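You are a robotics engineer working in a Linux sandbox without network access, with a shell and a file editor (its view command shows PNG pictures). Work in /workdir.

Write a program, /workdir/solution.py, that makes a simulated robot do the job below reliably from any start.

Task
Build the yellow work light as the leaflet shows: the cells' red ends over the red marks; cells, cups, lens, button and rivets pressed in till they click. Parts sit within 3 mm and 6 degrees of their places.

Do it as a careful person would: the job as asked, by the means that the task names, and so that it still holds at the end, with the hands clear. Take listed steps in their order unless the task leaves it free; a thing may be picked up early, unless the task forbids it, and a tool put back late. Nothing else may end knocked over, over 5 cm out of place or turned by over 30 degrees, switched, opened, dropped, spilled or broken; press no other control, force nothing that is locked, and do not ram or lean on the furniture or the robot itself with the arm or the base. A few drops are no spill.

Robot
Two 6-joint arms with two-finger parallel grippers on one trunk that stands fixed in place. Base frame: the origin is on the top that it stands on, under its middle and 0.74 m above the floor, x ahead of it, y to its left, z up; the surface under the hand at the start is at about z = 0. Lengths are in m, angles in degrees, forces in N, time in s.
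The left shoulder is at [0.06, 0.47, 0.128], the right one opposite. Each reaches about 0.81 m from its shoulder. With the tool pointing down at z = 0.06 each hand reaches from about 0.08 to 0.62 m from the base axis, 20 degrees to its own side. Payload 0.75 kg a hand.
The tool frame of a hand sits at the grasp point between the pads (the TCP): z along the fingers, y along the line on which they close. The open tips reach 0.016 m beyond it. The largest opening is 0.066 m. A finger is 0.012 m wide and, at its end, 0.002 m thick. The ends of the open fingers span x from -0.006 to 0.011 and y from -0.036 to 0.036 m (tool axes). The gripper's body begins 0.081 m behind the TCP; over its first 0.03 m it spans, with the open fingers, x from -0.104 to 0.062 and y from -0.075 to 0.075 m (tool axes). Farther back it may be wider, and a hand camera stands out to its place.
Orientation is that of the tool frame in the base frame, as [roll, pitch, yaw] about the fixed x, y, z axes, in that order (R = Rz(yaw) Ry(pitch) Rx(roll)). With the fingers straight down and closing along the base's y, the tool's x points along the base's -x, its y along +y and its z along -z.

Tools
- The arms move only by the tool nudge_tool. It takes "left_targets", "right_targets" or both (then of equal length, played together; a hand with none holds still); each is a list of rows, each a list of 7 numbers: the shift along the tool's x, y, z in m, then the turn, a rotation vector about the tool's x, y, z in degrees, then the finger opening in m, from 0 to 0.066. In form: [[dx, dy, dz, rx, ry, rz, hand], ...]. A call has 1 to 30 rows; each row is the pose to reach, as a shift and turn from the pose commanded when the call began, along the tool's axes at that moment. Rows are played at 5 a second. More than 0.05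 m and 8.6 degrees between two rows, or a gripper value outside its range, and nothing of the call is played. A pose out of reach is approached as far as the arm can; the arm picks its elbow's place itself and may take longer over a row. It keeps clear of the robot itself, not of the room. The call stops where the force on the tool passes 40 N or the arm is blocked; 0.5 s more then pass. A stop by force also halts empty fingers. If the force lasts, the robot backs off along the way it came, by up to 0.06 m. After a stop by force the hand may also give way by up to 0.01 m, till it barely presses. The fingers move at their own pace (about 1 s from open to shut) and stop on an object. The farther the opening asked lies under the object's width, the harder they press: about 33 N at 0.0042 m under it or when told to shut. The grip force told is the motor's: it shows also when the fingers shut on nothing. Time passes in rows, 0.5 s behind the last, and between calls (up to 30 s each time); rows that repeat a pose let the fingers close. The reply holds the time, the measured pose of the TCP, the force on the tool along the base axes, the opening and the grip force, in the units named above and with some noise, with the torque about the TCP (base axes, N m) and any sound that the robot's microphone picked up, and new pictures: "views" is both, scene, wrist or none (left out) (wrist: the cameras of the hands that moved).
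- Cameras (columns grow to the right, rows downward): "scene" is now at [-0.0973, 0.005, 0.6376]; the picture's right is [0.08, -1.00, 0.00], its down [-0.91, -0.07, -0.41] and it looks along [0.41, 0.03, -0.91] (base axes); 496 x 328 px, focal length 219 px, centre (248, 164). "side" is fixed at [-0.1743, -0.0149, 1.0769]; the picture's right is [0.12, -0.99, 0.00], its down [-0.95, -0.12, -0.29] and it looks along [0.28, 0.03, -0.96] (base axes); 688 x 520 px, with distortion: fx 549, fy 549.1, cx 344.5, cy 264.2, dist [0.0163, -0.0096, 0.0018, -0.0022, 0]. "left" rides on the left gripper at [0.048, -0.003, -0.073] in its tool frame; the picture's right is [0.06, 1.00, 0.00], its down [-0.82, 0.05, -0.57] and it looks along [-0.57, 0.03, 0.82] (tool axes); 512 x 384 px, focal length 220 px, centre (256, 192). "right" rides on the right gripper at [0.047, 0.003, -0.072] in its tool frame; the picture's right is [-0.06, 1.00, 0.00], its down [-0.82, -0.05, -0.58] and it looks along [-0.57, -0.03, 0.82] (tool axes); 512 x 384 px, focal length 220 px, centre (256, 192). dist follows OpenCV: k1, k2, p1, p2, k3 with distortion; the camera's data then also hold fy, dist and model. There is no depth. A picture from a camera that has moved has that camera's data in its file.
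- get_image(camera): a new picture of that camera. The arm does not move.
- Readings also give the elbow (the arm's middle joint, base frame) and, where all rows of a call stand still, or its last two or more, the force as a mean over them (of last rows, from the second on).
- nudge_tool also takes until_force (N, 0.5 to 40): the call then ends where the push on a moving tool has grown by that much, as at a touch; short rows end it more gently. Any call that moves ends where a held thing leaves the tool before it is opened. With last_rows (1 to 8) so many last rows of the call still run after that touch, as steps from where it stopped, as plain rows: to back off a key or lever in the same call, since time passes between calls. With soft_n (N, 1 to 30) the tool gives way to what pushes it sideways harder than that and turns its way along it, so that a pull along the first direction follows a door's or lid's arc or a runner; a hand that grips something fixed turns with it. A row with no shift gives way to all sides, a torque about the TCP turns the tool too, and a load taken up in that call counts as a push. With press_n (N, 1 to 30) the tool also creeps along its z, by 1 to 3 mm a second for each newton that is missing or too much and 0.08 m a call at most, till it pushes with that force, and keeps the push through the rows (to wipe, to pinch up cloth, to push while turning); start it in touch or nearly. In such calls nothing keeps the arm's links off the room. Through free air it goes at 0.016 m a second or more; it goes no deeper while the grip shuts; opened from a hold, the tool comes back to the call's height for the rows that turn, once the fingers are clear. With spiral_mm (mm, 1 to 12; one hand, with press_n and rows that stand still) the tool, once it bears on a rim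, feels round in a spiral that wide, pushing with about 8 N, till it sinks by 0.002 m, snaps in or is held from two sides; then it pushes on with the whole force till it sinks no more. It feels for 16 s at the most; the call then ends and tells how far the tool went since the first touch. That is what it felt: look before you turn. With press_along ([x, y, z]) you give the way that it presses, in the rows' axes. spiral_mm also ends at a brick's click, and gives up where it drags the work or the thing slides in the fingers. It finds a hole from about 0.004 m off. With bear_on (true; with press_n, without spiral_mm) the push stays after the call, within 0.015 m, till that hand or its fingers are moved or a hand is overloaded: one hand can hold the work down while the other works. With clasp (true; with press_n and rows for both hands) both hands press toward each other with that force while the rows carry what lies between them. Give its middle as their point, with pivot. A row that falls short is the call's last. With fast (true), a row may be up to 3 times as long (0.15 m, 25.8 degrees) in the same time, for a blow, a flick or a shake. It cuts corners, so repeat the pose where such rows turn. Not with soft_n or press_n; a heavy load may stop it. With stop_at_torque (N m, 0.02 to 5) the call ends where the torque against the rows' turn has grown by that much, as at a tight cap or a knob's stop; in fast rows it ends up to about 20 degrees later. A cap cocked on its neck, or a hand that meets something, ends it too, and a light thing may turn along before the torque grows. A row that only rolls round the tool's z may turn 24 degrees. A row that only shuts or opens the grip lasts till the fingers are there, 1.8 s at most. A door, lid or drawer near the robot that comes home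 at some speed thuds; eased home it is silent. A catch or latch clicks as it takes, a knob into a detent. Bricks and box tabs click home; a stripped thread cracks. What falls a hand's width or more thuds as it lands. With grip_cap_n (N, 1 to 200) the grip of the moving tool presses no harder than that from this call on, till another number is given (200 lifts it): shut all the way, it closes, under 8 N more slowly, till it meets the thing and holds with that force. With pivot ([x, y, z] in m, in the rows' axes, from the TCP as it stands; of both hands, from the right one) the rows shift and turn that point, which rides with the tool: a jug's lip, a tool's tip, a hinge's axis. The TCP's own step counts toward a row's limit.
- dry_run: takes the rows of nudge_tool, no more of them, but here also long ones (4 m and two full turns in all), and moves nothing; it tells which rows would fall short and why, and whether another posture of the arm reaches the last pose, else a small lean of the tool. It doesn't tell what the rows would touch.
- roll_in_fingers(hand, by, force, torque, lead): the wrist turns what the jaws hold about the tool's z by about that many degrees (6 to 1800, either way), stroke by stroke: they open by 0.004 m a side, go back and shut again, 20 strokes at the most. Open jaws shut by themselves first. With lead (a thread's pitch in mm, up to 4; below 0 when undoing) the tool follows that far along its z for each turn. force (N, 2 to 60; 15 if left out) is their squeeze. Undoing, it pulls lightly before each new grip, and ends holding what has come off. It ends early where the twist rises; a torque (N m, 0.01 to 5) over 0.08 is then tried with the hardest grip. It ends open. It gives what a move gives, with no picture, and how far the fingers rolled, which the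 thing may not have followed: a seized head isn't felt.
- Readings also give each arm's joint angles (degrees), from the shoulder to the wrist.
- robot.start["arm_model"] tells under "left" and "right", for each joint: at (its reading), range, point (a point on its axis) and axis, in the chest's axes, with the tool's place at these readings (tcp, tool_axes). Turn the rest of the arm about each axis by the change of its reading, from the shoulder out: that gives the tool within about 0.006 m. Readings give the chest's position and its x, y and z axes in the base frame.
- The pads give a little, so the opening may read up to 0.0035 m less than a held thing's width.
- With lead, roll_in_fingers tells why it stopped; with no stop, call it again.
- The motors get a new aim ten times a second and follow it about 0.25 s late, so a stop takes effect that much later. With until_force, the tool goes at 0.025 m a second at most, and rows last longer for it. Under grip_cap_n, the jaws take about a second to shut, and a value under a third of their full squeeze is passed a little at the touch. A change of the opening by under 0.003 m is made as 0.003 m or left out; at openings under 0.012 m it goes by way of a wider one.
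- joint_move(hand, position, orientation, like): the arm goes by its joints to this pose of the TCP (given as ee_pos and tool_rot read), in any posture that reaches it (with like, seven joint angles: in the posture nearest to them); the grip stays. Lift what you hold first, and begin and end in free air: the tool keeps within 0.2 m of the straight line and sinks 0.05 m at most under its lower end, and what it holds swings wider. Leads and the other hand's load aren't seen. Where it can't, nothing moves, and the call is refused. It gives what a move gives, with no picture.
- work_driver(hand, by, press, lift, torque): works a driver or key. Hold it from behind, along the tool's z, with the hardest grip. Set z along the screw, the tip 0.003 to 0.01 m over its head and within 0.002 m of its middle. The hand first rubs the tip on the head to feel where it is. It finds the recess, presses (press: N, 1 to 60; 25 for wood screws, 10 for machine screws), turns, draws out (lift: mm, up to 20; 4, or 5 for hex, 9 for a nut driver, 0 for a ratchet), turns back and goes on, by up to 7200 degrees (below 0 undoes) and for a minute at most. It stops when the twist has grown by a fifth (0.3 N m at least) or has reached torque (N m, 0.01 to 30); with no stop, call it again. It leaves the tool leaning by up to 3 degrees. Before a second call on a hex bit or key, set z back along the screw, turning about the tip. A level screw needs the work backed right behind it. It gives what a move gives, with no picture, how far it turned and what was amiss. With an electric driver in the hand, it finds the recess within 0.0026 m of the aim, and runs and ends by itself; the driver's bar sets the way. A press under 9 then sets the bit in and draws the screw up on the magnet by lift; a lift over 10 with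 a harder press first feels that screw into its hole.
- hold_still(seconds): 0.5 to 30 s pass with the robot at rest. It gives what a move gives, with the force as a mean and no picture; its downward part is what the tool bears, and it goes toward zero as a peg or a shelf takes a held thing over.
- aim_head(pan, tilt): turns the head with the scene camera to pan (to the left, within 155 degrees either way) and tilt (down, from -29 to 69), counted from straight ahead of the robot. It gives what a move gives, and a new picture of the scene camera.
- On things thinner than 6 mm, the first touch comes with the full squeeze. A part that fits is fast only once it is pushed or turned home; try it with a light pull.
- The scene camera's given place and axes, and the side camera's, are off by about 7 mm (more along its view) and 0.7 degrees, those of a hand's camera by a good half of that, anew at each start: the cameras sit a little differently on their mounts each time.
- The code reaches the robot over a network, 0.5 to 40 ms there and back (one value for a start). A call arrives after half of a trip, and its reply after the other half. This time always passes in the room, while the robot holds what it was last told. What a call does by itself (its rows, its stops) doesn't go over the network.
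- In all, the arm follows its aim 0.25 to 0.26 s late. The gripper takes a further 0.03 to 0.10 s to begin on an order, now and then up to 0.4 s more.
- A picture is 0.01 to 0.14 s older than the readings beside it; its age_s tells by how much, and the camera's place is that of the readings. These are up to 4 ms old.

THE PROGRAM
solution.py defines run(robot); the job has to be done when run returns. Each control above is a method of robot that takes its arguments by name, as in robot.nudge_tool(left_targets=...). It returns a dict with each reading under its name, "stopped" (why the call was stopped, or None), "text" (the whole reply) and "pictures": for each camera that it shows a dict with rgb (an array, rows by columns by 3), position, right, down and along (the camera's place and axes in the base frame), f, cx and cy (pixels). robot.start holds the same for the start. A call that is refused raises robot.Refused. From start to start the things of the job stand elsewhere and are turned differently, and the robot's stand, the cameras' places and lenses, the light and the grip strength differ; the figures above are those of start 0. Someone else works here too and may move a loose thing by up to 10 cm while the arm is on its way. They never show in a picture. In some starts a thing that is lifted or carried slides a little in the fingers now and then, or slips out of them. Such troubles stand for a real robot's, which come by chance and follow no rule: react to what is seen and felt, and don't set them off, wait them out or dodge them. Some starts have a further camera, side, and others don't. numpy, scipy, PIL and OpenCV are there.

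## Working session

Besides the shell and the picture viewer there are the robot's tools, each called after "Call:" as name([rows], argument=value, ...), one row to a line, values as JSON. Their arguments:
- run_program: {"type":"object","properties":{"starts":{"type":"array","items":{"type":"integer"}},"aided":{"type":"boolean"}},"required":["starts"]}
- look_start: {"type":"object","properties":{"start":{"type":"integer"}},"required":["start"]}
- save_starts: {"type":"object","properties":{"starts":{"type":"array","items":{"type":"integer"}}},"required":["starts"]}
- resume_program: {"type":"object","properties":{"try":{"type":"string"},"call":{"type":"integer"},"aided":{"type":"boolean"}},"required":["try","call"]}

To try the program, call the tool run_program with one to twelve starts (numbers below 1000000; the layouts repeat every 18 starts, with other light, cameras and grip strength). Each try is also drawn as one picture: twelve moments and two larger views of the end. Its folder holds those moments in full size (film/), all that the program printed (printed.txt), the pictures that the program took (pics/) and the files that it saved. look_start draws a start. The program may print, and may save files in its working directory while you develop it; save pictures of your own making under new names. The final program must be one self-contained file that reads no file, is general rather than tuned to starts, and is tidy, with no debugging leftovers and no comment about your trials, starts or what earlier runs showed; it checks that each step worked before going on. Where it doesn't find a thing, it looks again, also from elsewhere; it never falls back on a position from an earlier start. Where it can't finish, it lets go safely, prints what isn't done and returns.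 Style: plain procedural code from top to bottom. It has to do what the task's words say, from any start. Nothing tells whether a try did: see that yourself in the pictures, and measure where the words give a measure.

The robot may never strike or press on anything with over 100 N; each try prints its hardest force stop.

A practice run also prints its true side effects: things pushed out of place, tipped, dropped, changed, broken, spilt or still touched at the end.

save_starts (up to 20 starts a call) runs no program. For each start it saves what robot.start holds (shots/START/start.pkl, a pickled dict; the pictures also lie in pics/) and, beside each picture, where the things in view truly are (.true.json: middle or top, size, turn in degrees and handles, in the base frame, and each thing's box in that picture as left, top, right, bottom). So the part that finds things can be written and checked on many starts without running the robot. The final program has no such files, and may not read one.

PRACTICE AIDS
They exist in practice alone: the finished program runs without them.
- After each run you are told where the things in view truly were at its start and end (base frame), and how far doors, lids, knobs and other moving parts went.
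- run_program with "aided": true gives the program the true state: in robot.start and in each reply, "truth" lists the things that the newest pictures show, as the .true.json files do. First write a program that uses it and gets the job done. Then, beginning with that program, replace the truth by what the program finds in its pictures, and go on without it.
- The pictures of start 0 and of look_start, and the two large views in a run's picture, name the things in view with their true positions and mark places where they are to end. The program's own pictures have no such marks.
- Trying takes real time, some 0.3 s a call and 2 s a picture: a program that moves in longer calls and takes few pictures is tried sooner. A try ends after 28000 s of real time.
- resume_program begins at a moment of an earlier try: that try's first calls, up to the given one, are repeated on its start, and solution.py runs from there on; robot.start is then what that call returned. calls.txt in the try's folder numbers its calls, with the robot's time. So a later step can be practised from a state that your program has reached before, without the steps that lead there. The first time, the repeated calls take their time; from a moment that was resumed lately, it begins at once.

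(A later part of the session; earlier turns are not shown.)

```bash
cd /workdir && ls && wc -l src/* && cat tools/mk.sh && cat src/10_geom* src/20_shapes* src/25_parts* src/27_job*
```

```text
exp
pics
runs
shots
solution.py
src
start0
tools
v
   66 src/10_geom.py
   75 src/20_shapes.py
   60 src/25_parts.py
   49 src/27_job.py
  228 src/30_vision.py
   45 src/35_fingers.py
  137 src/40_arms.py
   84 src/45_room.py
  166 src/47_moves.py
  183 src/50_survey.py
  275 src/60_look.py
  135 src/70_plan.py
  350 src/80_work.py
   16 src/90_run.py
 1869 total
#!/bin/bash
# mk.sh [stop step] [resume checkpoint]; mk.sh final
cd /workdir
if [ "$1" = final ]; then cat src/[0-9]*.py > solution.py; else
(cat src/[0-9]*.py tools/hooks.py; echo "_STOP, _RESUME = ${1:-99}, '$2'") > solution.py; fi
python3 -c "import ast;ast.parse(open('solution.py').read())" && wc -l solution.py
from functools import cache
from itertools import chain, islice

import cv2
import numpy as np
from scipy.optimize import least_squares
from scipy.spatial.transform import Rotation

# Lengths are in mm and angles in degrees, except where they meet the robot's own calls.
# A pose is a 4 x 4 matrix; a step is a shift and a rotation vector in a pose's own axes.

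RAD = np.pi / 180


def shift(x=0.0, y=0.0, z=0.0):
    pose = np.eye(4)
    pose[:3, 3] = x, y, z
    return pose


def turn(x=0.0, y=0.0, z=0.0):
    pose = np.eye(4)
    pose[:3, :3] = cv2.Rodrigues(np.array([x, y, z], float) * RAD)[0]
    return pose


def inv(pose):
    back = np.eye(4)
    back[:3, :3] = pose[:3, :3].T
    back[:3, 3] = -pose[:3, :3].T @ pose[:3, 3]
    return back


def apply(pose, points):
    return np.asarray(points, float) @ pose[:3, :3].T + pose[:3, 3]


def stepped(pose, step):
    return pose @ shift(*step[:3]) @ turn(*step[3:])


def step_between(a, b):
    between = inv(a) @ b
    return np.r_[between[:3, 3], Rotation.from_matrix(between[:3, :3]).as_rotvec(degrees=True)]


def flat(x, y, yaw, z=0.0):
    return shift(x, y, z) @ turn(z=yaw)


def heading(vector):
    return np.arctan2(vector[1], vector[0]) / RAD


def wrap(angle):
    return (angle + 180) % 360 - 180


def unit(vectors):
    return vectors / np.maximum(np.linalg.norm(vectors, axis=-1, keepdims=True), 1e-9)


def ramp(values, low, high):
    return np.clip((values - low) / (high - low), 0, 1)


# ---------------------------------------------------------------------------------------------
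# The parts' shapes, as boxes and upright cones
# ---------------------------------------------------------------------------------------------

# Each surface's colour beside the mat's: the middle and spread of the logarithms of its
# brightness, of red over blue, and of green over both.
COLOURS = {
    "mat": ((-0.25, 0.01, 0.0), (0.33, 0.06, 0.035)),
    "yellow": ((-0.25, 1.35, 0.38), (0.45, 0.45, 0.16)),
    "bore": ((-1.45, 2.1, 0.62), (0.4, 0.55, 0.25)),
    "red": ((-0.6, 1.1, -0.36), (0.4, 0.4, 0.15)),
    "orange": ((-0.5, 1.55, 0.0), (0.4, 0.4, 0.12)),
    "green": ((-0.45, -0.1, 0.38), (0.45, 0.2, 0.15)),
    "board": ((-0.7, -0.15, 0.3), (0.4, 0.2, 0.13)),
    "white": ((0.22, 0.22, -0.01), (0.25, 0.08, 0.04)),
    "grey": ((0.0, 0.2, 0.0), (0.25, 0.07, 0.04)),
    "black": ((-0.9, 0.18, -0.01), (0.35, 0.1, 0.05)),
    "hole": ((-1.8, 0.12, 0.0), (0.45, 0.2, 0.08)),
    "blue": ((-0.3, -0.4, -0.07), (0.3, 0.2, 0.06)),
    "lens": ((0.2, 0.12, 0.0), (0.15, 0.06, 0.04)),
    "chrome": ((0.0, 0.2, 0.0), (0.7, 0.08, 0.04)),
    "amber": ((0.08, 0.8, 0.23), (0.25, 0.3, 0.12)),
}
SURFACES = list(COLOURS)


def box(x0, x1, y0, y1, z0, z1, surface, edges=True):
    return "box", (min(x0, x1), min(y0, y1), z0, max(x0, x1), max(y0, y1), z1), surface, edges


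def cone(x, y, z0, z1, r0, r1, surface, edges=True):
    return "cone", (x, y, z0, z1, r0, r1), surface, edges


def spot(x, y, z, radius, surface):
    return cone(x, y, z, z + 0.02, radius, radius, surface)


def along_line(a, b, spacing):
    a, b = np.array(a, float), np.array(b, float)
    count = max(1, int(np.linalg.norm(b - a) / spacing))
    points = a + np.outer((np.arange(count) + 0.5) / count, b - a)
    return np.c_[points, np.tile(unit(b - a), (count, 1))]


def shape(solids, spacing):
    """Gathers solids into arrays, with points and directions along their sharp edges."""
    edges = []
    for kind, size, _, _ in (solid for solid in solids if solid[3]):
        if kind == "box":
            x0, y0, z0, x1, y1, z1 = size
            ring = [(x0, y0), (x1, y0), (x1, y1), (x0, y1)]
            for a, b in zip(ring, ring[1:] + ring[:1]):
                edges.append(along_line((*a, z1), (*b, z1), spacing))
                if z1 - z0 > 0.3:
                    edges += [along_line((*a, z0), (*b, z0), spacing), along_line((*a, z0), (*a, z1), spacing)]
        else:
            x, y, z0, z1, r0, r1 = size
            for z, r in [(z1, r1), (z0, r0)][:1 + (z1 - z0 > 0.3)]:
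                a = np.linspace(0, 2 * np.pi, max(14, int(2 * np.pi * r / spacing)), endpoint=False)
                edges.append(np.c_[x + r * np.cos(a), y + r * np.sin(a), z + 0 * a, -np.sin(a), np.cos(a), 0 * a])
    boxes, cones = ([solid for solid in solids if solid[0] == kind] for kind in ("box", "cone"))
    edges = np.vstack(edges)
    return {
        "boxes": np.array([solid[1] for solid in boxes], np.float32).reshape(-1, 6),
        "cones": np.array([solid[1] for solid in cones], float).reshape(-1, 6),
        "low": np.min([size[:3] if kind == "box" else (size[0] - max(size[4:]), size[1] - max(size[4:]), size[2])
                       for kind, size, _, _ in solids], axis=0),
        "high": np.max([size[3:] if kind == "box" else (size[0] + max(size[4:]), size[1] + max(size[4:]), size[3])
                        for kind, size, _, _ in solids], axis=0),
        "flanks": [solid[1] for solid in cones if solid[3] and solid[1][3] - solid[1][2] > 2],
        "surfaces": np.array([SURFACES.index(solid[2]) for solid in boxes + cones]),
        "edges": edges,
        "spacing": spacing,
    }


SIDES = (-1, 1)
CORNERS = [(96 * i, 19 * j) for i in SIDES for j in SIDES]
LAMPS = (-51, -17, 17, 51)


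def back_solids():
    solids = [box(-105, 105, -28, 28, 0, 3.2, "yellow")]
    for side in SIDES:
        solids += [box(-105, 105, 25 * side, 28 * side, 0, 13.7, "yellow"),
                   box(102 * side, 105 * side, -28, 28, 0, 13.7, "yellow"),
                   box(64, 84, 11.5 * side, 18.5 * side, 3, 20.5, "yellow"),
                   cone(74, 15 * side, 20.5, 26.5, 2, 2, "yellow", False)]
        solids += [cone(x, 17 * side, 3, 24.5, 4, 4, "yellow") for x in (-83, 49)]
        solids += [box(x - 2, x + 2, 9.3 * side, 12 * side, 3, 14, "yellow", False) for x in (-83, -35, -10, 38)]
        for x in (-41.6, 31.2):
            solids += [box(x - a, x + a, 18 * side - b, 18 * side + b, 3, 3.24, "white", False) for a, b in ((4, 1), (1, 4))]
    for x, y in CORNERS:
        solids += [cone(x, y, 3, 42.3, 5.1, 5.1, "yellow"), cone(x, y, 42.3, 44.3, 5.1, 4.4, "yellow"), spot(x, y, 44.3, 3.1, "bore")]
    solids += [cone(x, 17, 24.5, 31.4, 2.5, 2.5, "yellow") for x in (-83, 49)]
    solids += [box(x, x + 21, -24.5, 24.5, 3.2, 3.22, "red") for x in (-47, 26)]
    solids += [box(x, x + 2.2, -7, 7, 3, 18, "red", False) for x in (-26, 47)]
    solids += [box(x, x + 3, -7, 7, 3, 18, "yellow", False) for x in (-95, -22)]
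    return solids


def strip_solids():
    solids = [box(-72, 72, -24, 24, 8, 8.8, "white"), box(-56, 56, 19, 23, 8.8, 8.82, "blue")]
    solids += [spot(66 * side, 17, 8.8, 2.9, "black") for side in SIDES]
    for x in LAMPS:
        solids += [cone(x, 0, 8.8, 12.3, 5, 4, "white", False), spot(x, 0, 12.35, 2.5, "amber")]
    return solids


def stand_solids():
    solids = [box(-90, 90, -40, 40, 0, 6, "grey")]
    for side in SIDES:
        for x in (30, 70):
            solids += [cone(x, 21.3 * side, 6, 21, 7.3, 7.3, "grey"), spot(x, 21.3 * side, 21, 2.8, "hole")]
        solids += [box(x - 1.5, x + 1.5, 22.5 * side, 25.5 * side, 6, 11, "grey", False) for x in (-80.5, -58, -30.5, -8)]
    return solids


SOLIDS = {
    "stand": stand_solids(),
    "back": back_solids(),
    "cell": [cone(0, 0, -32.5, 21.3, 9, 9, "green"), cone(0, 0, 21.3, 32.5, 9, 9, "red")],
    "switch": [box(-14, 14, -20, 20, 0, 2, "board"), box(-8, 8, -8, 8, 2, 18, "black"), cone(0, 0, 18, 23.2, 3, 3, "white")]
    + [box(8 * side, 12.4 * side, -5, 5, 2, 4, "chrome", False) for side in SIDES],
    "strip": strip_solids(),
    "cup": [cone(0, 0, 0, 7, 7, 15, "mat", False), cone(0, 0, 7, 15.9, 15, 15, "mat", False), spot(0, 0, 16, 15, "chrome")],
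    "front": [box(-105, 105, -28, 28, 0, 34, "black"), box(-86, 52, -16, 16, 34, 34.02, "hole"), spot(74, 0, 34, 8.5, "hole")]
    + [spot(x, y, 34, 2.8, "hole") for x, y in CORNERS],
    "lens": [box(-70.1, 70.1, -17.2, 17.2, 3, 10.6, "lens")],
    "button": [cone(0, 0, 0, 17, 8, 8, "orange")],
    "rivet": [cone(0, 0, 0, 1.5, 0.8, 2.5, "white"), cone(0, 0, 1.5, 14, 2.5, 2.5, "white"), cone(0, 0, 14, 23, 6.1, 6.1, "white")],
}
SHAPES = {kind: shape(solids, 1.2 if kind in ("switch", "cup", "button", "rivet") else 2.5) for kind, solids in SOLIDS.items()}
SHADED_RIVET = shape([cone(0, 0, 14, 22, 6.1, 6.1, "black", False), cone(0, 0, 22, 23, 6.1, 5.7, "white")], 1.2)


# How each part is gripped as it lies: its width, the height at which the pads bear, the height of
# the fingertips, the places along it, and the step between the ways round.
GRIPS = {kind: dict(zip(("width", "contact", "low", "alongs", "spin"), grip)) for kind, grip in {
    "back": (56, 10, 4, (0, -20, 20, -40, 40), 180),
    "cell": (18, 9, 3, (0, -6, 6, -12, 12), 180),
    "switch": (16, 14, 9, (0,), 90),
    "strip": (48, 8, 2, (0, -18, 18, -36, 36), 180),
    "cup": (30, 13, 7.5, (0,), 15),
    "front": (56, 27, 19, (0, -20, 20, -40, 40), 180),
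    "lens": (36, 8.5, 5.8, (-38, -26, -12, 0, 20), 180),
    "button": (16, 14, 10.5, (0,), 15),
    "rivet": (12.2, 6.1, 1.8, (0,), 180),
}.items()}

# How each part goes in. The heights over its seat: where it first meets its guides, where it is
# surely between them, and down to which the fingers take it. Then the step between equal ways
# round, and whether it clicks.
FITS = {kind: dict(zip(("entry", "snug", "release", "spin", "clicks"), fit)) for kind, fit in {
    "cell": (14.3, 9, 0, 360, True),
    "switch": (3.7, 1.8, 0, 180, False),
    "strip": (6.5, 2, 0, 360, False),
    "cup": (3.5, 2, 0, 15, True),
    "front": (30.6, 2.5, 0, 360, False),
    "lens": (3, 2, 0, 180, True),
    "button": (8, 5, 0, 15, True),
    "rivet": (14, 8, 4, 15, True),
}.items()}

# The leaflet's steps, with each part's seat in the axes of the light's back.
STEPS = ([("cell", shift(x, 0, 13) @ turn(y=90)) for x in (-59, 14)]
         + [("switch", shift(74, 0, 21.8)), ("strip", shift(-17, 0, 18.7))]
         + [("cup", shift(x - 17, 0, 27.5)) for x in LAMPS]
         + [("front", shift(0, 0, 13.7)), ("lens", shift(-17, 0, 44.7)), ("button", shift(74, 0, 40))]
         + [("rivet", shift(x, y, 33.7)) for x, y in CORNERS])


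class Trouble(Exception):
    """A step did not go as it should."""


def lying(kind):
    """A part's pose as it lies on the table, from level axes under the place where it is gripped."""
    return {"cell": shift(z=9) @ turn(y=90), "rivet": shift(18.5, 0, 6.1) @ turn(y=-90)}.get(kind, np.eye(4))


def footing(thing):
    return thing["pose"] @ inv(lying(thing["kind"]))
```

```bash
cd /workdir && cat src/30_vision* src/35_fingers* src/40_arms* src/45_room*
```

```text
# ---------------------------------------------------------------------------------------------
# Fitting shapes to pictures
# ---------------------------------------------------------------------------------------------

def colour_features(rgb):
    """Brightness and two colour ratios of every pixel, counted from the blue mat's."""
    r, g, b = np.log(rgb + 8).transpose(2, 0, 1)
    features = np.dstack([(r + g + b) / 3, r - b, g - (r + b) / 2])
    some = features[::4, ::4].reshape(-1, 3)
    light = some[(some[:, 0] > np.percentile(some[:, 0], 90) - 0.9) & (abs(some[:, 2]) < 0.15)]
    some = light if len(light) > 50 else some
    mat = np.percentile(some, 8, axis=0)
    for _ in range(3):
        mat = np.median(some[np.argsort(abs(some[:, 1] - mat[1]))[:max(20, (abs(some[:, 1] - mat[1]) < 0.07).sum())]], axis=0)
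    return features - mat


def make_view(picture, pose):
    rgb = cv2.GaussianBlur(np.asarray(picture["rgb"], np.float32), (0, 0), 0.7)
    return {
        "rgb": rgb,
        "features": colour_features(rgb),
        "pose": pose,
        "f": picture["f"],
        "centre": np.array([picture["cx"], picture["cy"]]) - 0.5,
        "open": np.ones(rgb.shape[:2], np.float32),
        "maps": {},
    }


def project(view, points):
    """Pixels of points given in the camera's axes."""
    return view["centre"] + view["f"] * points[..., :2] / np.maximum(points[..., 2:], 1.0)


def rays(view, pixels):
    pixels = np.asarray(pixels, float)
    return np.concatenate([(pixels - view["centre"]) / view["f"], np.ones(pixels.shape[:-1] + (1,))], axis=-1)


def sample(image, pixels):
    spots = np.ascontiguousarray(pixels, np.float32).reshape(len(pixels), -1, 2)
    return cv2.remap(image, spots, None, cv2.INTER_LINEAR).reshape(pixels.shape[:-1] + image.shape[2:])


def likeness(view, surface):
    if surface not in view["maps"]:
        middle, spread = np.float32(COLOURS[SURFACES[surface]])
        off = (view["features"] - middle) / spread
        view["maps"][surface] = (1 + np.einsum("ijk,ijk->ij", off, off) / 6) ** -4.5
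    return view["maps"][surface]


def glitter(view):
    """Chrome has no colour of its own; it shows as a patch full of small edges."""
    slope = np.hypot(*np.gradient(view["features"][..., 0]))
    grain = np.percentile(slope, 35)
    busy = ramp(slope, 3 * grain + 0.01, 5 * grain + 0.035)
    return cv2.morphologyEx(np.float32(busy), cv2.MORPH_CLOSE, cv2.getStructuringElement(cv2.MORPH_ELLIPSE, (9, 9)))


def share(view, inner, outer):
    """For each pixel, how surely it shows the surface `inner` rather than `outer` or a stranger."""
    if (inner, outer) not in view["maps"]:
        own = likeness(view, inner)
        own = own / (own + likeness(view, outer) + 0.004)
        view["maps"][inner, outer] = (own + glitter(view)) / 2 if SURFACES[inner] == "chrome" else own
    return view["maps"][inner, outer]


def cast(solid, origin, directions):
    """Where rays first meet a shape: their lengths and the surfaces that they meet."""
    d = np.where(abs(directions) < 1e-9, 1e-9, directions)
    boxes, slow = solid["boxes"], np.float32(1 / d)
    enter, leave = np.float32(0), np.float32(np.inf)
    for axis in range(3):
        a = np.float32(boxes[:, axis] - origin[axis]) * slow[:, axis, None]
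        b = np.float32(boxes[:, axis + 3] - origin[axis]) * slow[:, axis, None]
        enter, leave = np.maximum(enter, np.minimum(a, b)), np.minimum(leave, np.maximum(a, b))
    x, y, z0, z1, r0, r1 = solid["cones"].T
    dx, dy, dz = d[:, :1], d[:, 1:2], d[:, 2:]
    x, y, slope = origin[0] - x, origin[1] - y, (r1 - r0) / (z1 - z0)
    r = r0 + slope * (origin[2] - z0)
    a, b, c = dx * dx + dy * dy - (slope * dz) ** 2, x * dx + y * dy - r * slope * dz, x * x + y * y - r * r
    low, high = (z0 - origin[2]) / dz, (z1 - origin[2]) / dz
    first, last = np.minimum(low, high), np.maximum(low, high)
    with np.errstate(invalid="ignore", divide="ignore"):
        flank = (-b - np.sqrt(b * b - a * c)) / a
        flank = np.where((flank >= first) & (flank <= last), flank, np.inf)
    cones = np.where((a * first + 2 * b) * first + c <= 0, first, flank)
    lengths = np.c_[np.where(enter <= leave, enter, np.inf), np.where(cones > 0, cones, np.inf)]
    nearest = lengths.argmin(axis=1)
    return lengths[np.arange(len(d)), nearest], solid["surfaces"][nearest]


def render(view, bodies, pixels):
    """The depth, the surface and the body's number that the camera would see at these pixels."""
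    directions = rays(view, pixels)
    depth, surface, owner = np.full(len(pixels), np.inf), np.zeros(len(pixels), int), np.full(len(pixels), -1)
    for number, (solid, pose) in enumerate(bodies):
        eye = inv(pose) @ view["pose"]
        lengths, surfaces = cast(solid, eye[:3, 3], directions @ eye[:3, :3].T)
        nearer = lengths < depth
        depth[nearer], surface[nearer], owner[nearer] = lengths[nearer], surfaces[nearer], number
    return depth, surface, owner


def image_normals(view, seen, edges):
    pixels = project(view, apply(seen, edges[:, :3]))
    ahead = project(view, apply(seen, edges[:, :3] + 0.1 * edges[:, 3:])) - pixels
    return pixels, unit(ahead)[:, ::-1] * (1, -1), np.linalg.norm(ahead, axis=1) * 10


def outline(view, solid, pose, others=()):
    """The shape's visible edges between two surfaces; each one's normal leads from `inner` to `outer`."""
    if "inner" in solid:
        return solid
    seen = inv(view["pose"]) @ pose
    eye = inv(seen)[:3, 3]
    edges = [solid["edges"]]
    for x, y, z0, z1, r0, r1 in solid["flanks"]:
        radius, distance = r0 + (r1 - r0) * (eye[2] - z0) / (z1 - z0), np.hypot(eye[0] - x, eye[1] - y)
        for side in (-1, 1) if distance > abs(radius) + 0.5 else ():
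            a = np.arctan2(eye[1] - y, eye[0] - x) + side * np.arccos(radius / distance)
            ends = [(x + r * np.cos(a), y + r * np.sin(a), z) for r, z in ((r0, z0), (r1, z1))]
            edges.append(along_line(*ends, solid["spacing"]))
    edges = np.vstack(edges)
    pixels, normals, stretch = image_normals(view, seen, edges)
    depth = apply(seen, edges[:, :3])[:, 2]
    keep = (depth > 20) & (sample(view["open"], pixels) > 0.99)
    edges, pixels, normals, stretch, depth = (a[keep] for a in (edges, pixels, normals, stretch, depth)) if keep.any() else (
        a[:1] for a in (edges, pixels, normals, stretch, depth))
    bodies = [(solid, pose), *others]
    (near_a, face_a, own_a), (near_b, face_b, own_b) = (render(view, bodies, pixels + s * normals) for s in (-0.25, 0.25))
    flip = (own_a != 0) | ((own_b == 0) & (face_a == 0))
    edges[flip, 3:] *= -1
    normals[flip] *= -1
    inner, outer = np.where(flip, face_b, face_a), np.where(flip, face_a, face_b)
    keep = keep.any() & (inner != outer) & (np.maximum(near_a, near_b) > depth - 1.5) & ((own_a == 0) | (own_b == 0))
    edges, pixels, normals, stretch, inner, outer = (a[keep] for a in (edges, pixels, normals, stretch, inner, outer))
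    wide = (render(view, bodies, pixels - 2 * normals)[1] == inner) & (render(view, bodies, pixels + 2 * normals)[1] == outer)
    weight = np.minimum(stretch * solid["spacing"] / 3, 1)
    return {"edges": edges[wide], "inner": inner[wide], "outer": outer[wide], "weight": weight[wide]}


def shares(view, lines, pixels):
    values = np.zeros(pixels.shape[:-1], np.float32)
    for inner, outer in set(zip(lines["inner"], lines["outer"])):
        chosen = (lines["inner"] == inner) & (lines["outer"] == outer)
        values[chosen] = sample(share(view, inner, outer), pixels[chosen])
    return values


def find_edges(view, lines, pixels, normals, reach):
    """Looks along each normal for an edge of the right colours: its offset and how sure it is."""
    offsets = np.arange(-2 * round(reach) - 5, 2 * round(reach) + 6) / 2
    spots = pixels[:, None] + offsets[None, :, None] * normals[:, None]
    sideways = normals[:, None, ::-1] * (1, -1)
    profile = sum(sample(view["rgb"], spots + s * sideways) for s in (-1, 0, 1)) / 3
    slope = np.linalg.norm(profile[:, 2:] - profile[:, :-2], axis=2)[:, 3:-3]
    inside, clear = shares(view, lines, spots), sample(view["open"], spots)
    contrast = np.maximum(inside[:, :-10] - inside[:, 10:], 0) * clear[:, :-10] * clear[:, 10:]
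    before, here, after = slope[:, :-2], slope[:, 1:-1], slope[:, 2:]
    sure = np.sqrt(contrast) * (here >= before) * (here > after) * here / (here + 6)
    best = (sure * (0.2 + here / (here.max(axis=1, keepdims=True) + 1e-6)) * np.exp(-(offsets[5:-5] / reach) ** 2)).argmax(axis=1)
    before, here, after, sure = (a[np.arange(len(best)), best] for a in (before, here, after, sure))
    fraction = np.clip((after - before) / (2 * (2 * here - before - after) + 1e-6), -0.5, 0.5)
    return offsets[5:-5][best] + fraction / 2, sure


def edge_slopes(view, seen, points, normals):
    """How far each edge moves along its normal for a small step of the body."""
    at = apply(seen, points)
    pull = np.c_[normals, -(normals * at[:, :2]).sum(axis=1) / at[:, 2]] * view["f"] / at[:, 2:] @ seen[:3, :3]
    return np.c_[pull, np.cross(points, pull) * RAD]


def belief(pose, spread, axes=None):
    """A pose with its certainty, from the spreads of its six freedoms along `axes` (the base's if none)."""
    into = np.kron(np.eye(2), (pose if axes is None else inv(axes) @ pose)[:3, :3]) / np.array(spread, float)[:, None]
    return pose, into.T @ into


def refine(view, solid, pose, prior, others=(), reaches=(6, 4, 2.5, 2)):
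    """Draws a shape's edges onto the picture's, held by a prior belief."""
    result = {"pose": pose, "score": 0.0, "count": 0.0, "certainty": np.zeros((6, 6))}
    for number, reach in enumerate(reaches):
        if number in (0, len(reaches) // 2):
            lines = outline(view, solid, pose, others)
        if len(lines["edges"]) < 6:
            return dict(result, score=0.0)
        points, seen = lines["edges"][:, :3], inv(view["pose"]) @ pose
        pixels, normals, _ = image_normals(view, seen, lines["edges"])
        offsets, sure = find_edges(view, lines, pixels, normals, reach)
        found = pixels + offsets[:, None] * normals
        for scale in (reach / 2, reach / 3, reach / 4):
            seen = inv(view["pose"]) @ pose
            miss = ((found - project(view, apply(seen, points))) * normals).sum(axis=1)
            weight = lines["weight"] * sure / (1 + (miss / scale) ** 2) ** 2
            slopes = edge_slopes(view, seen, points, normals)
            certainty = slopes.T @ (slopes * weight[:, None])
            pose = stepped(pose, np.linalg.solve(certainty + prior[1], slopes.T @ (weight * miss)
                                                 + prior[1] @ step_between(pose, prior[0])))
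        count = (lines["weight"] * np.minimum(2 * sure, 1) * np.exp(-(miss / 1.2) ** 2)).sum()
        result = {"pose": pose, "score": count / lines["weight"].sum(), "count": count, "certainty": certainty,
                  "lines": lines, "found": found, "normals": normals, "miss": miss, "weight": weight}
    return result


def slide(view, solid, pose, radius, others=()):
    """Slides a shape's outline over the picture by up to `radius` pixels: the best match and its pose."""
    lines = outline(view, solid, pose, others)
    if len(lines["edges"]) < 6:
        return 0.0, pose
    lines = {key: value[::len(value) // 200 + 1] for key, value in lines.items()}
    pixels, normals, _ = image_normals(view, inv(view["pose"]) @ pose, lines["edges"])
    steps = np.arange(-(radius // 2), radius // 2 + 1) * 2.0
    grid = np.stack(np.meshgrid(steps, steps), axis=-1).reshape(-1, 2)
    spots = [np.float32(pixels + s * normals)[:, None] + np.float32(grid) for s in (-2, 2)]
    match = (shares(view, lines, spots[0]) - shares(view, lines, spots[1])) * sample(view["open"], spots[1])
    score = lines["weight"] @ match / (lines["weight"].sum() + 5) * (1 - 0.1 * (grid ** 2).sum(axis=1) / (radius + 1) ** 2)
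    middle = pixels.mean(axis=0)
    old, new = (view["pose"][:3, :3] @ rays(view, p) for p in (middle, middle + grid[score.argmax()]))
    depth = apply(inv(view["pose"]) @ pose, lines["edges"][:, :3])[:, 2].mean()
    level = old[2] / new[2] if max(old[2], new[2]) < -0.4 else 1.0
    return score.max(), shift(*((new * level - old) * depth)) @ pose




# ---------------------------------------------------------------------------------------------
# The fingers as a hand's camera sees them
# ---------------------------------------------------------------------------------------------

# Points of a finger in the tool's axes, with y counted outward from the finger's gripping face.
FINGER_EDGES = np.array([[(14.4, 13.7, -12.6), (8.8, 2.3, 14.5)], [(7.0, 0.0, 16.35), (0.0, 0.0, 16.2)],
                         [(-2.3, 0.2, 13.8), (-23.6, 6.1, -45.2)]])
FINGER_HULLS = (
    [(8.5, 0, 16.3), (8.5, 1.6, 16.1), (-1.5, 0, 16.1), (20, 25, -40), (20, 5, -40), (-28, 7, -57), (-28, 40, -57)],
    [(x, y, z) for x, z in ((20, -38), (24, -42), (25.5, -47), (25, -54), (17, -60)) for y in (7, 34)],
    [(x, y, z) for x, z in ((17, -60), (-28, -57), (-45, -75), (0, -70)) for y in (8, 60)],
)
TIP = shift(3.5, 0, 16)


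def finger_points(points, side, opening):
    return np.asarray(points, float) * (1, side, 1) + (0, side * opening / 2, 0)


def finger_lines(opening):
    edges = np.vstack([along_line(*finger_points(ends, side, opening)[::-side], 1.5)
                       for side in (-1, 1) for ends in FINGER_EDGES])
    count = len(edges)
    return {"edges": edges, "inner": np.full(count, SURFACES.index("black")), "outer": np.zeros(count, int),
            "weight": np.ones(count)}


def fit_mount(picture, nominal, opening):
    """Finds from the fingers' outline where the camera truly sits on its hand."""
    view, lines = make_view(picture, nominal), finger_lines(opening)
    prior = belief(np.eye(4), (6, 6, 6, 0.3, 0.3, 0.3))
    fits = [refine(view, lines, shift(x, y, z), prior, reaches=(14, 8, 5, 3, 2, 2))
            for x in (-7, 0, 7) for y in (-7, 0, 7) for z in (-7, 0, 7)]
    return inv(max(fits, key=lambda fit: fit["score"])["pose"]) @ nominal


def hide_fingers(view, mount, opening):
    hidden = np.zeros(view["open"].shape, np.uint8)
    for side in (-1, 1):
        for hull in FINGER_HULLS:
            pixels = project(view, apply(inv(mount), finger_points(hull, side, opening)))
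            cv2.fillConvexPoly(hidden, cv2.convexHull(np.round(np.clip(pixels, -5000, 5000)).astype(np.int32)), 1)
    view["open"] = np.float32(1 - cv2.dilate(hidden, np.ones((5, 5), np.uint8)))


# ---------------------------------------------------------------------------------------------
# The arms
# ---------------------------------------------------------------------------------------------

SHOULDERS = {"left": np.array([60, 470, 128.1]), "right": np.array([60, -470, 128.1])}
UPPER_ARM, ELBOW_OFFSET, FOREARM, WRIST_TO_TCP = 300.0, 59.55, 300.0, 199.8
LOWEST = np.array([-170, -98, 30, -170, 12, -172])
HIGHEST = np.array([170, 67, 174, 170, 123, 172])

# Friction holds a joint while its aim stays within SLACK of a point SAG beyond the joint's angle;
# the shoulder's share grows with the reach. A joint rests at the edge of that band after a RUN_UP.
# Under load it yields by GIVE degrees for each N m.
SLACK = np.array([0.14, 0.94, 0.37, 0.14, 0.15, 0.16])
SAG = np.array([0.0, -1.11, -0.44, 0.0, 0.0, 0.0])
RUN_UP = np.array([0.3, 0.7, 0.3, -0.6, -0.3, 0.5])
DOWNWARD = np.array([0, 1, 1, 0, -1, 0])
GIVE = 1 / np.array([3.0, 5.8, 6.0, 1.4, 1.4, 0.7])


def forward(hand, q):
    """The tool's pose for the angles of waist, shoulder, elbow, forearm, wrist and hand."""
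    return (shift(*SHOULDERS[hand]) @ turn(z=q[0]) @ turn(y=q[1]) @ shift(ELBOW_OFFSET, 0, UPPER_ARM) @ turn(y=q[2])
            @ shift(z=FOREARM) @ turn(z=q[3]) @ turn(y=q[4]) @ turn(z=q[5]) @ shift(z=WRIST_TO_TCP))


def inverse(hand, pose):
    wrist = pose[:3, 3] - WRIST_TO_TCP * pose[:3, 2] - SHOULDERS[hand]
    upper, bend = np.hypot(UPPER_ARM, ELBOW_OFFSET), np.arctan2(ELBOW_OFFSET, UPPER_ARM)
    knee = np.arccos(np.clip((wrist @ wrist - upper ** 2 - FOREARM ** 2) / (2 * upper * FOREARM), -1, 1))
    shoulder = (np.arctan2(np.hypot(*wrist[:2]), wrist[2]) - bend
                - np.arctan2(FOREARM * np.sin(knee), upper + FOREARM * np.cos(knee)))
    arm = np.array([heading(wrist), shoulder / RAD, (knee + bend) / RAD])
    rest = (turn(z=arm[0]) @ turn(y=arm[1] + arm[2])).T @ pose
    return np.r_[arm, heading(rest[:2, 2]), np.arccos(np.clip(rest[2, 2], -1, 1)) / RAD, heading(rest[2, :2] * (-1, 1))]


def joints_for(arm, pose):
    """The motors' angles that truly bring the tool to a pose."""
    return inverse(arm["hand"], pose) - arm["offsets"]


def lead(q, sides):
    """How far beyond these angles the aims must lie for joints that move to these sides to get there."""
    reach = UPPER_ARM * np.sin(q[1] * RAD) + ELBOW_OFFSET * np.cos(q[1] * RAD) + FOREARM * np.sin((q[1] + q[2]) * RAD)
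    return (SAG + SLACK * sides) * (1, reach / 500, 1, 1, 1, 1)


def in_range(q, margin=0.0):
    return bool(np.all(q > LOWEST + margin) and np.all(q < HIGHEST - margin))


def suits(arm, pose, margin):
    """Whether an arm reaches a pose with some degrees to spare, without stretching past the mast."""
    wrist = apply(pose, (0, 0, -WRIST_TO_TCP))
    return in_range(joints_for(arm, pose), margin) and (wrist[0] > 60 or wrist[1] * np.sign(SHOULDERS[arm["hand"]][1]) > 40)


def tool(arm):
    return forward(arm["hand"], arm["joints"] + arm["offsets"])


def read_pose(reply, hand):
    pose = shift(*np.array(reply[hand + "_ee_pos"]) * 1000)
    pose[:3, :3] = Rotation.from_euler("xyz", reply[hand + "_tool_rot"], degrees=True).as_matrix()
    return pose


def given_pose(picture):
    pose = shift(*np.array(picture["position"]) * 1000)
    pose[:3, :3] = Rotation.from_matrix(np.array([picture["right"], picture["down"], picture["along"]]).T).as_matrix()
    return pose


def call(job, control, **details):
    """Works one of the robot's controls and takes in its readings."""
    try:
        reply = getattr(job["robot"], control)(**details)
    except job["robot"].Refused as refusal:
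        raise Trouble(refusal)
    take_readings(job, reply)
    return reply


def take_readings(job, reply):
    job["clicks"] += any(sound in str(reply.get("heard")) for sound in ("snap", "click"))
    for hand, arm in job["arms"].items():
        arm["joints"] = inverse(hand, read_pose(reply, hand))
        arm["posture"] = reply[hand + "_joint angles"]
        arm["elbow"] = np.array(reply[hand + "_elbow"]) * 1000
        arm["opening"] = reply[hand + "_opening"] * 1000
        arm["force"] = np.array(reply.get(hand + "_mean force", reply[hand + "_force"]))


def rows_for(arm, aims):
    start = forward(arm["hand"], arm["aim"])
    steps = [step_between(start, forward(arm["hand"], aim)) for aim in aims]
    return {arm["hand"] + "_targets": [[*(step[:3] / 1000).tolist(), *step[3:].tolist(), arm["grip"] / 1000] for step in steps]}


def row_lengths(hand, way):
    """The steps along a way of joint angles, as shares of the longest row."""
    poses = [forward(hand, q) for q in way]
    steps = np.array([step_between(a, b) for a, b in zip(poses, poses[1:])])
    return np.maximum(np.linalg.norm(steps[:, :3], axis=1) / 44, np.linalg.norm(steps[:, 3:], axis=1) / 7.6)


def play(job, arm, aims, **options):
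    """Sends the arm through aims for its joints, one to a row, till the last or till it is stopped."""
    way = [arm["aim"], *aims]
    aims = np.vstack([np.linspace(a, b, int(length / 1.08) + 2)[1:] for a, b, length in zip(way, aims, row_lengths(arm["hand"], way))])
    for part in np.array_split(aims, -(-len(aims) // 22)):
        reply = call(job, "nudge_tool", **rows_for(arm, part), **options)
        arm["aim"] = part[-1]
        if reply["stopped"]:
            arm.update(aim=arm["joints"], adrift=True)
            break
    return reply


def reset_aim(job, arm):
    """Gives the motors a known aim, since all rows count from it."""
    pose = forward(arm["hand"], arm["joints"])
    arm.update(aim=arm["joints"], adrift=False)
    call(job, "joint_move", hand=arm["hand"], position=(pose[:3, 3] / 1000).tolist(), like=list(arm["posture"]),
         orientation=Rotation.from_matrix(pose[:3, :3]).as_euler("xyz", degrees=True).tolist())


def glide(hand, way, easing=0.4, pace=1.0):
    """Spaces rows along a way of joint angles, so that the arm starts and ends gently."""
    way = np.vstack([np.linspace(a, b, int(abs(b - a).max() / 4) + 2)[:-1] for a, b in zip(way, way[1:])] + [way[-1]])
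    lengths = np.r_[0, np.cumsum(row_lengths(hand, way))]
    marks = [0.0]
    while len(marks) == 1 or marks[-1] < lengths[-1]:
        marks.append(marks[-1] + min(pace, 0.4 + marks[-1], easing * (lengths[-1] - marks[-1] + easing / 8)))
    return list(np.array([np.interp(marks[1:], lengths, joint) for joint in way.T]).T)


# ---------------------------------------------------------------------------------------------
# Keeping clear of things
# ---------------------------------------------------------------------------------------------

FINGER = np.array([(x, y, 16.2 - depth) for depth in (0, 3, 6, 10, 14, 19, 25, 32, 40, 50, 62, 76)
                   for x in np.linspace(-1.5 - 0.36 * depth, 8.5 + 0.21 * depth, 3 + depth // 20)
                   for y in np.linspace(0.1 * depth, 1.6 + 0.42 * depth, 2 + depth // 30)])
BODY = np.array([(x, y, -81) for x in np.linspace(-104, 62, 11) for y in np.linspace(-75, 75, 10)]
                + [(x, y, -111) for x in (-104, -20, 62) for y in (-75, -25, 25, 75)]
                + [(x, y, z) for x, z in ((48, -72), (65, -60), (78, -79), (65, -100)) for y in (-24, -8, 8, 24)]
                + [(x, y, z) for x in (-45, 45) for y in (-45, 45) for z in (-160, -230)])

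# The robot's mast and arm bases, and the table beyond the work area on the right.
FIXTURES = [shape([cone(0, 0, 0, 20, 55, 55, "black")] + [cone(-0.3 * z, 0, z, z + 30, 36, 36, "black") for z in range(0, 400, 30)], 50),
            shape([box(-200, 900, -900, -570, 0, 120, "mat")], 500)]
FIXTURES += [shape([cone(x, y, 0, 25, 108, 108, "black"), cone(x, y, 25, 170, 65, 65, "black")], 50) for x, y, _ in SHOULDERS.values()]
LEAFLET, LEAFLET_LEAN = shape([box(0, 100, -212, 212, 0, 300, "white")], 500), turn(y=28)
WALL = shape([box(185, 300, -900, 900, 0, 900, "white")], 500)
ROUGH = 15


def hand_points(opening):
    return np.vstack([BODY] + [finger_points(FINGER, side, opening) for side in SIDES])


@cache
def skin(kind):
    """Points all over the space that a part takes up."""
    solid = SHAPES[kind]
    low, high = np.minimum(solid["low"], 0), solid["high"]
    points = np.stack(np.meshgrid(*(np.linspace(a, b, int((b - a) / 12) + 3) for a, b in zip(low, high))), -1).reshape(-1, 3)
    points = points[np.any((points == low) | (points == high), axis=1)]
    if not len(solid["boxes"]):
        points[:, :2] /= np.maximum(np.linalg.norm(points[:, :2], axis=1, keepdims=True) / high[0], 1)
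    return points


def corners(solid, margin=0):
    low, high = solid["low"] - margin, solid["high"] + margin
    return np.array([(x, y, z) for x in (low[0], high[0]) for y in (low[1], high[1]) for z in (low[2], high[2])])


def obstacles(job, *left_out):
    """What is in the way: each shape, the pose that leads into its axes, and how far off it may be."""
    found = [(solid, np.eye(4), doubt) for solid, doubt in zip(FIXTURES, (14, 0, 0, 0))]
    found += [(LEAFLET, inv(job["leaflet"] @ LEAFLET_LEAN), 8), (WALL, inv(job["leaflet"]), 8)]
    return found + [(shape_of(thing), inv(thing["pose"]), 0 if thing["sure"] else ROUGH) for thing in job["things"]
                    if not any(thing is other for other in left_out)]


def shape_of(thing):
    return thing.get("shape") or SHAPES[thing["kind"]]


def distances(solid, points):
    """How far points lie outside a shape; below zero inside it."""
    x, y, z0, z1, r0, r1 = solid["cones"].T
    beside = np.hypot(points[:, :1] - x, points[:, 1:2] - y) - np.maximum(r0, r1)
    above = np.maximum(z0 - points[:, 2:], points[:, 2:] - z1)
    gaps = np.concatenate([np.dstack([beside, above, np.full_like(above, -99)]),
                           np.maximum(solid["boxes"][:, :3] - points[:, None], points[:, None] - solid["boxes"][:, 3:])], axis=1)
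    return (np.linalg.norm(np.maximum(gaps, 0), axis=2) + np.minimum(gaps.max(axis=2), 0)).min(axis=1)


def clearance(things, points, enough):
    """The least gap between the points and the obstacles, up to `enough`."""
    least = enough
    for solid, into, doubt in things:
        local, reach = apply(into, points), max(least, 0) + doubt
        near = np.all((local > solid["low"] - reach) & (local < solid["high"] + reach), axis=1)
        if near.any():
            least = min(least, distances(solid, local[near]).min() - doubt)
    return least


def ground_gaps(obstacle, points):
    """How far points lie from the ground that an obstacle takes up."""
    solid, into, _ = obstacle
    local = apply(into, points)
    if len(solid["cones"]) and not len(solid["boxes"]):
        return distances(solid, local.reshape(-1, 3)).reshape(points.shape[:-1])
    return np.linalg.norm(np.maximum(np.maximum(solid["low"] - local, local - solid["high"]), 0), axis=-1)
```

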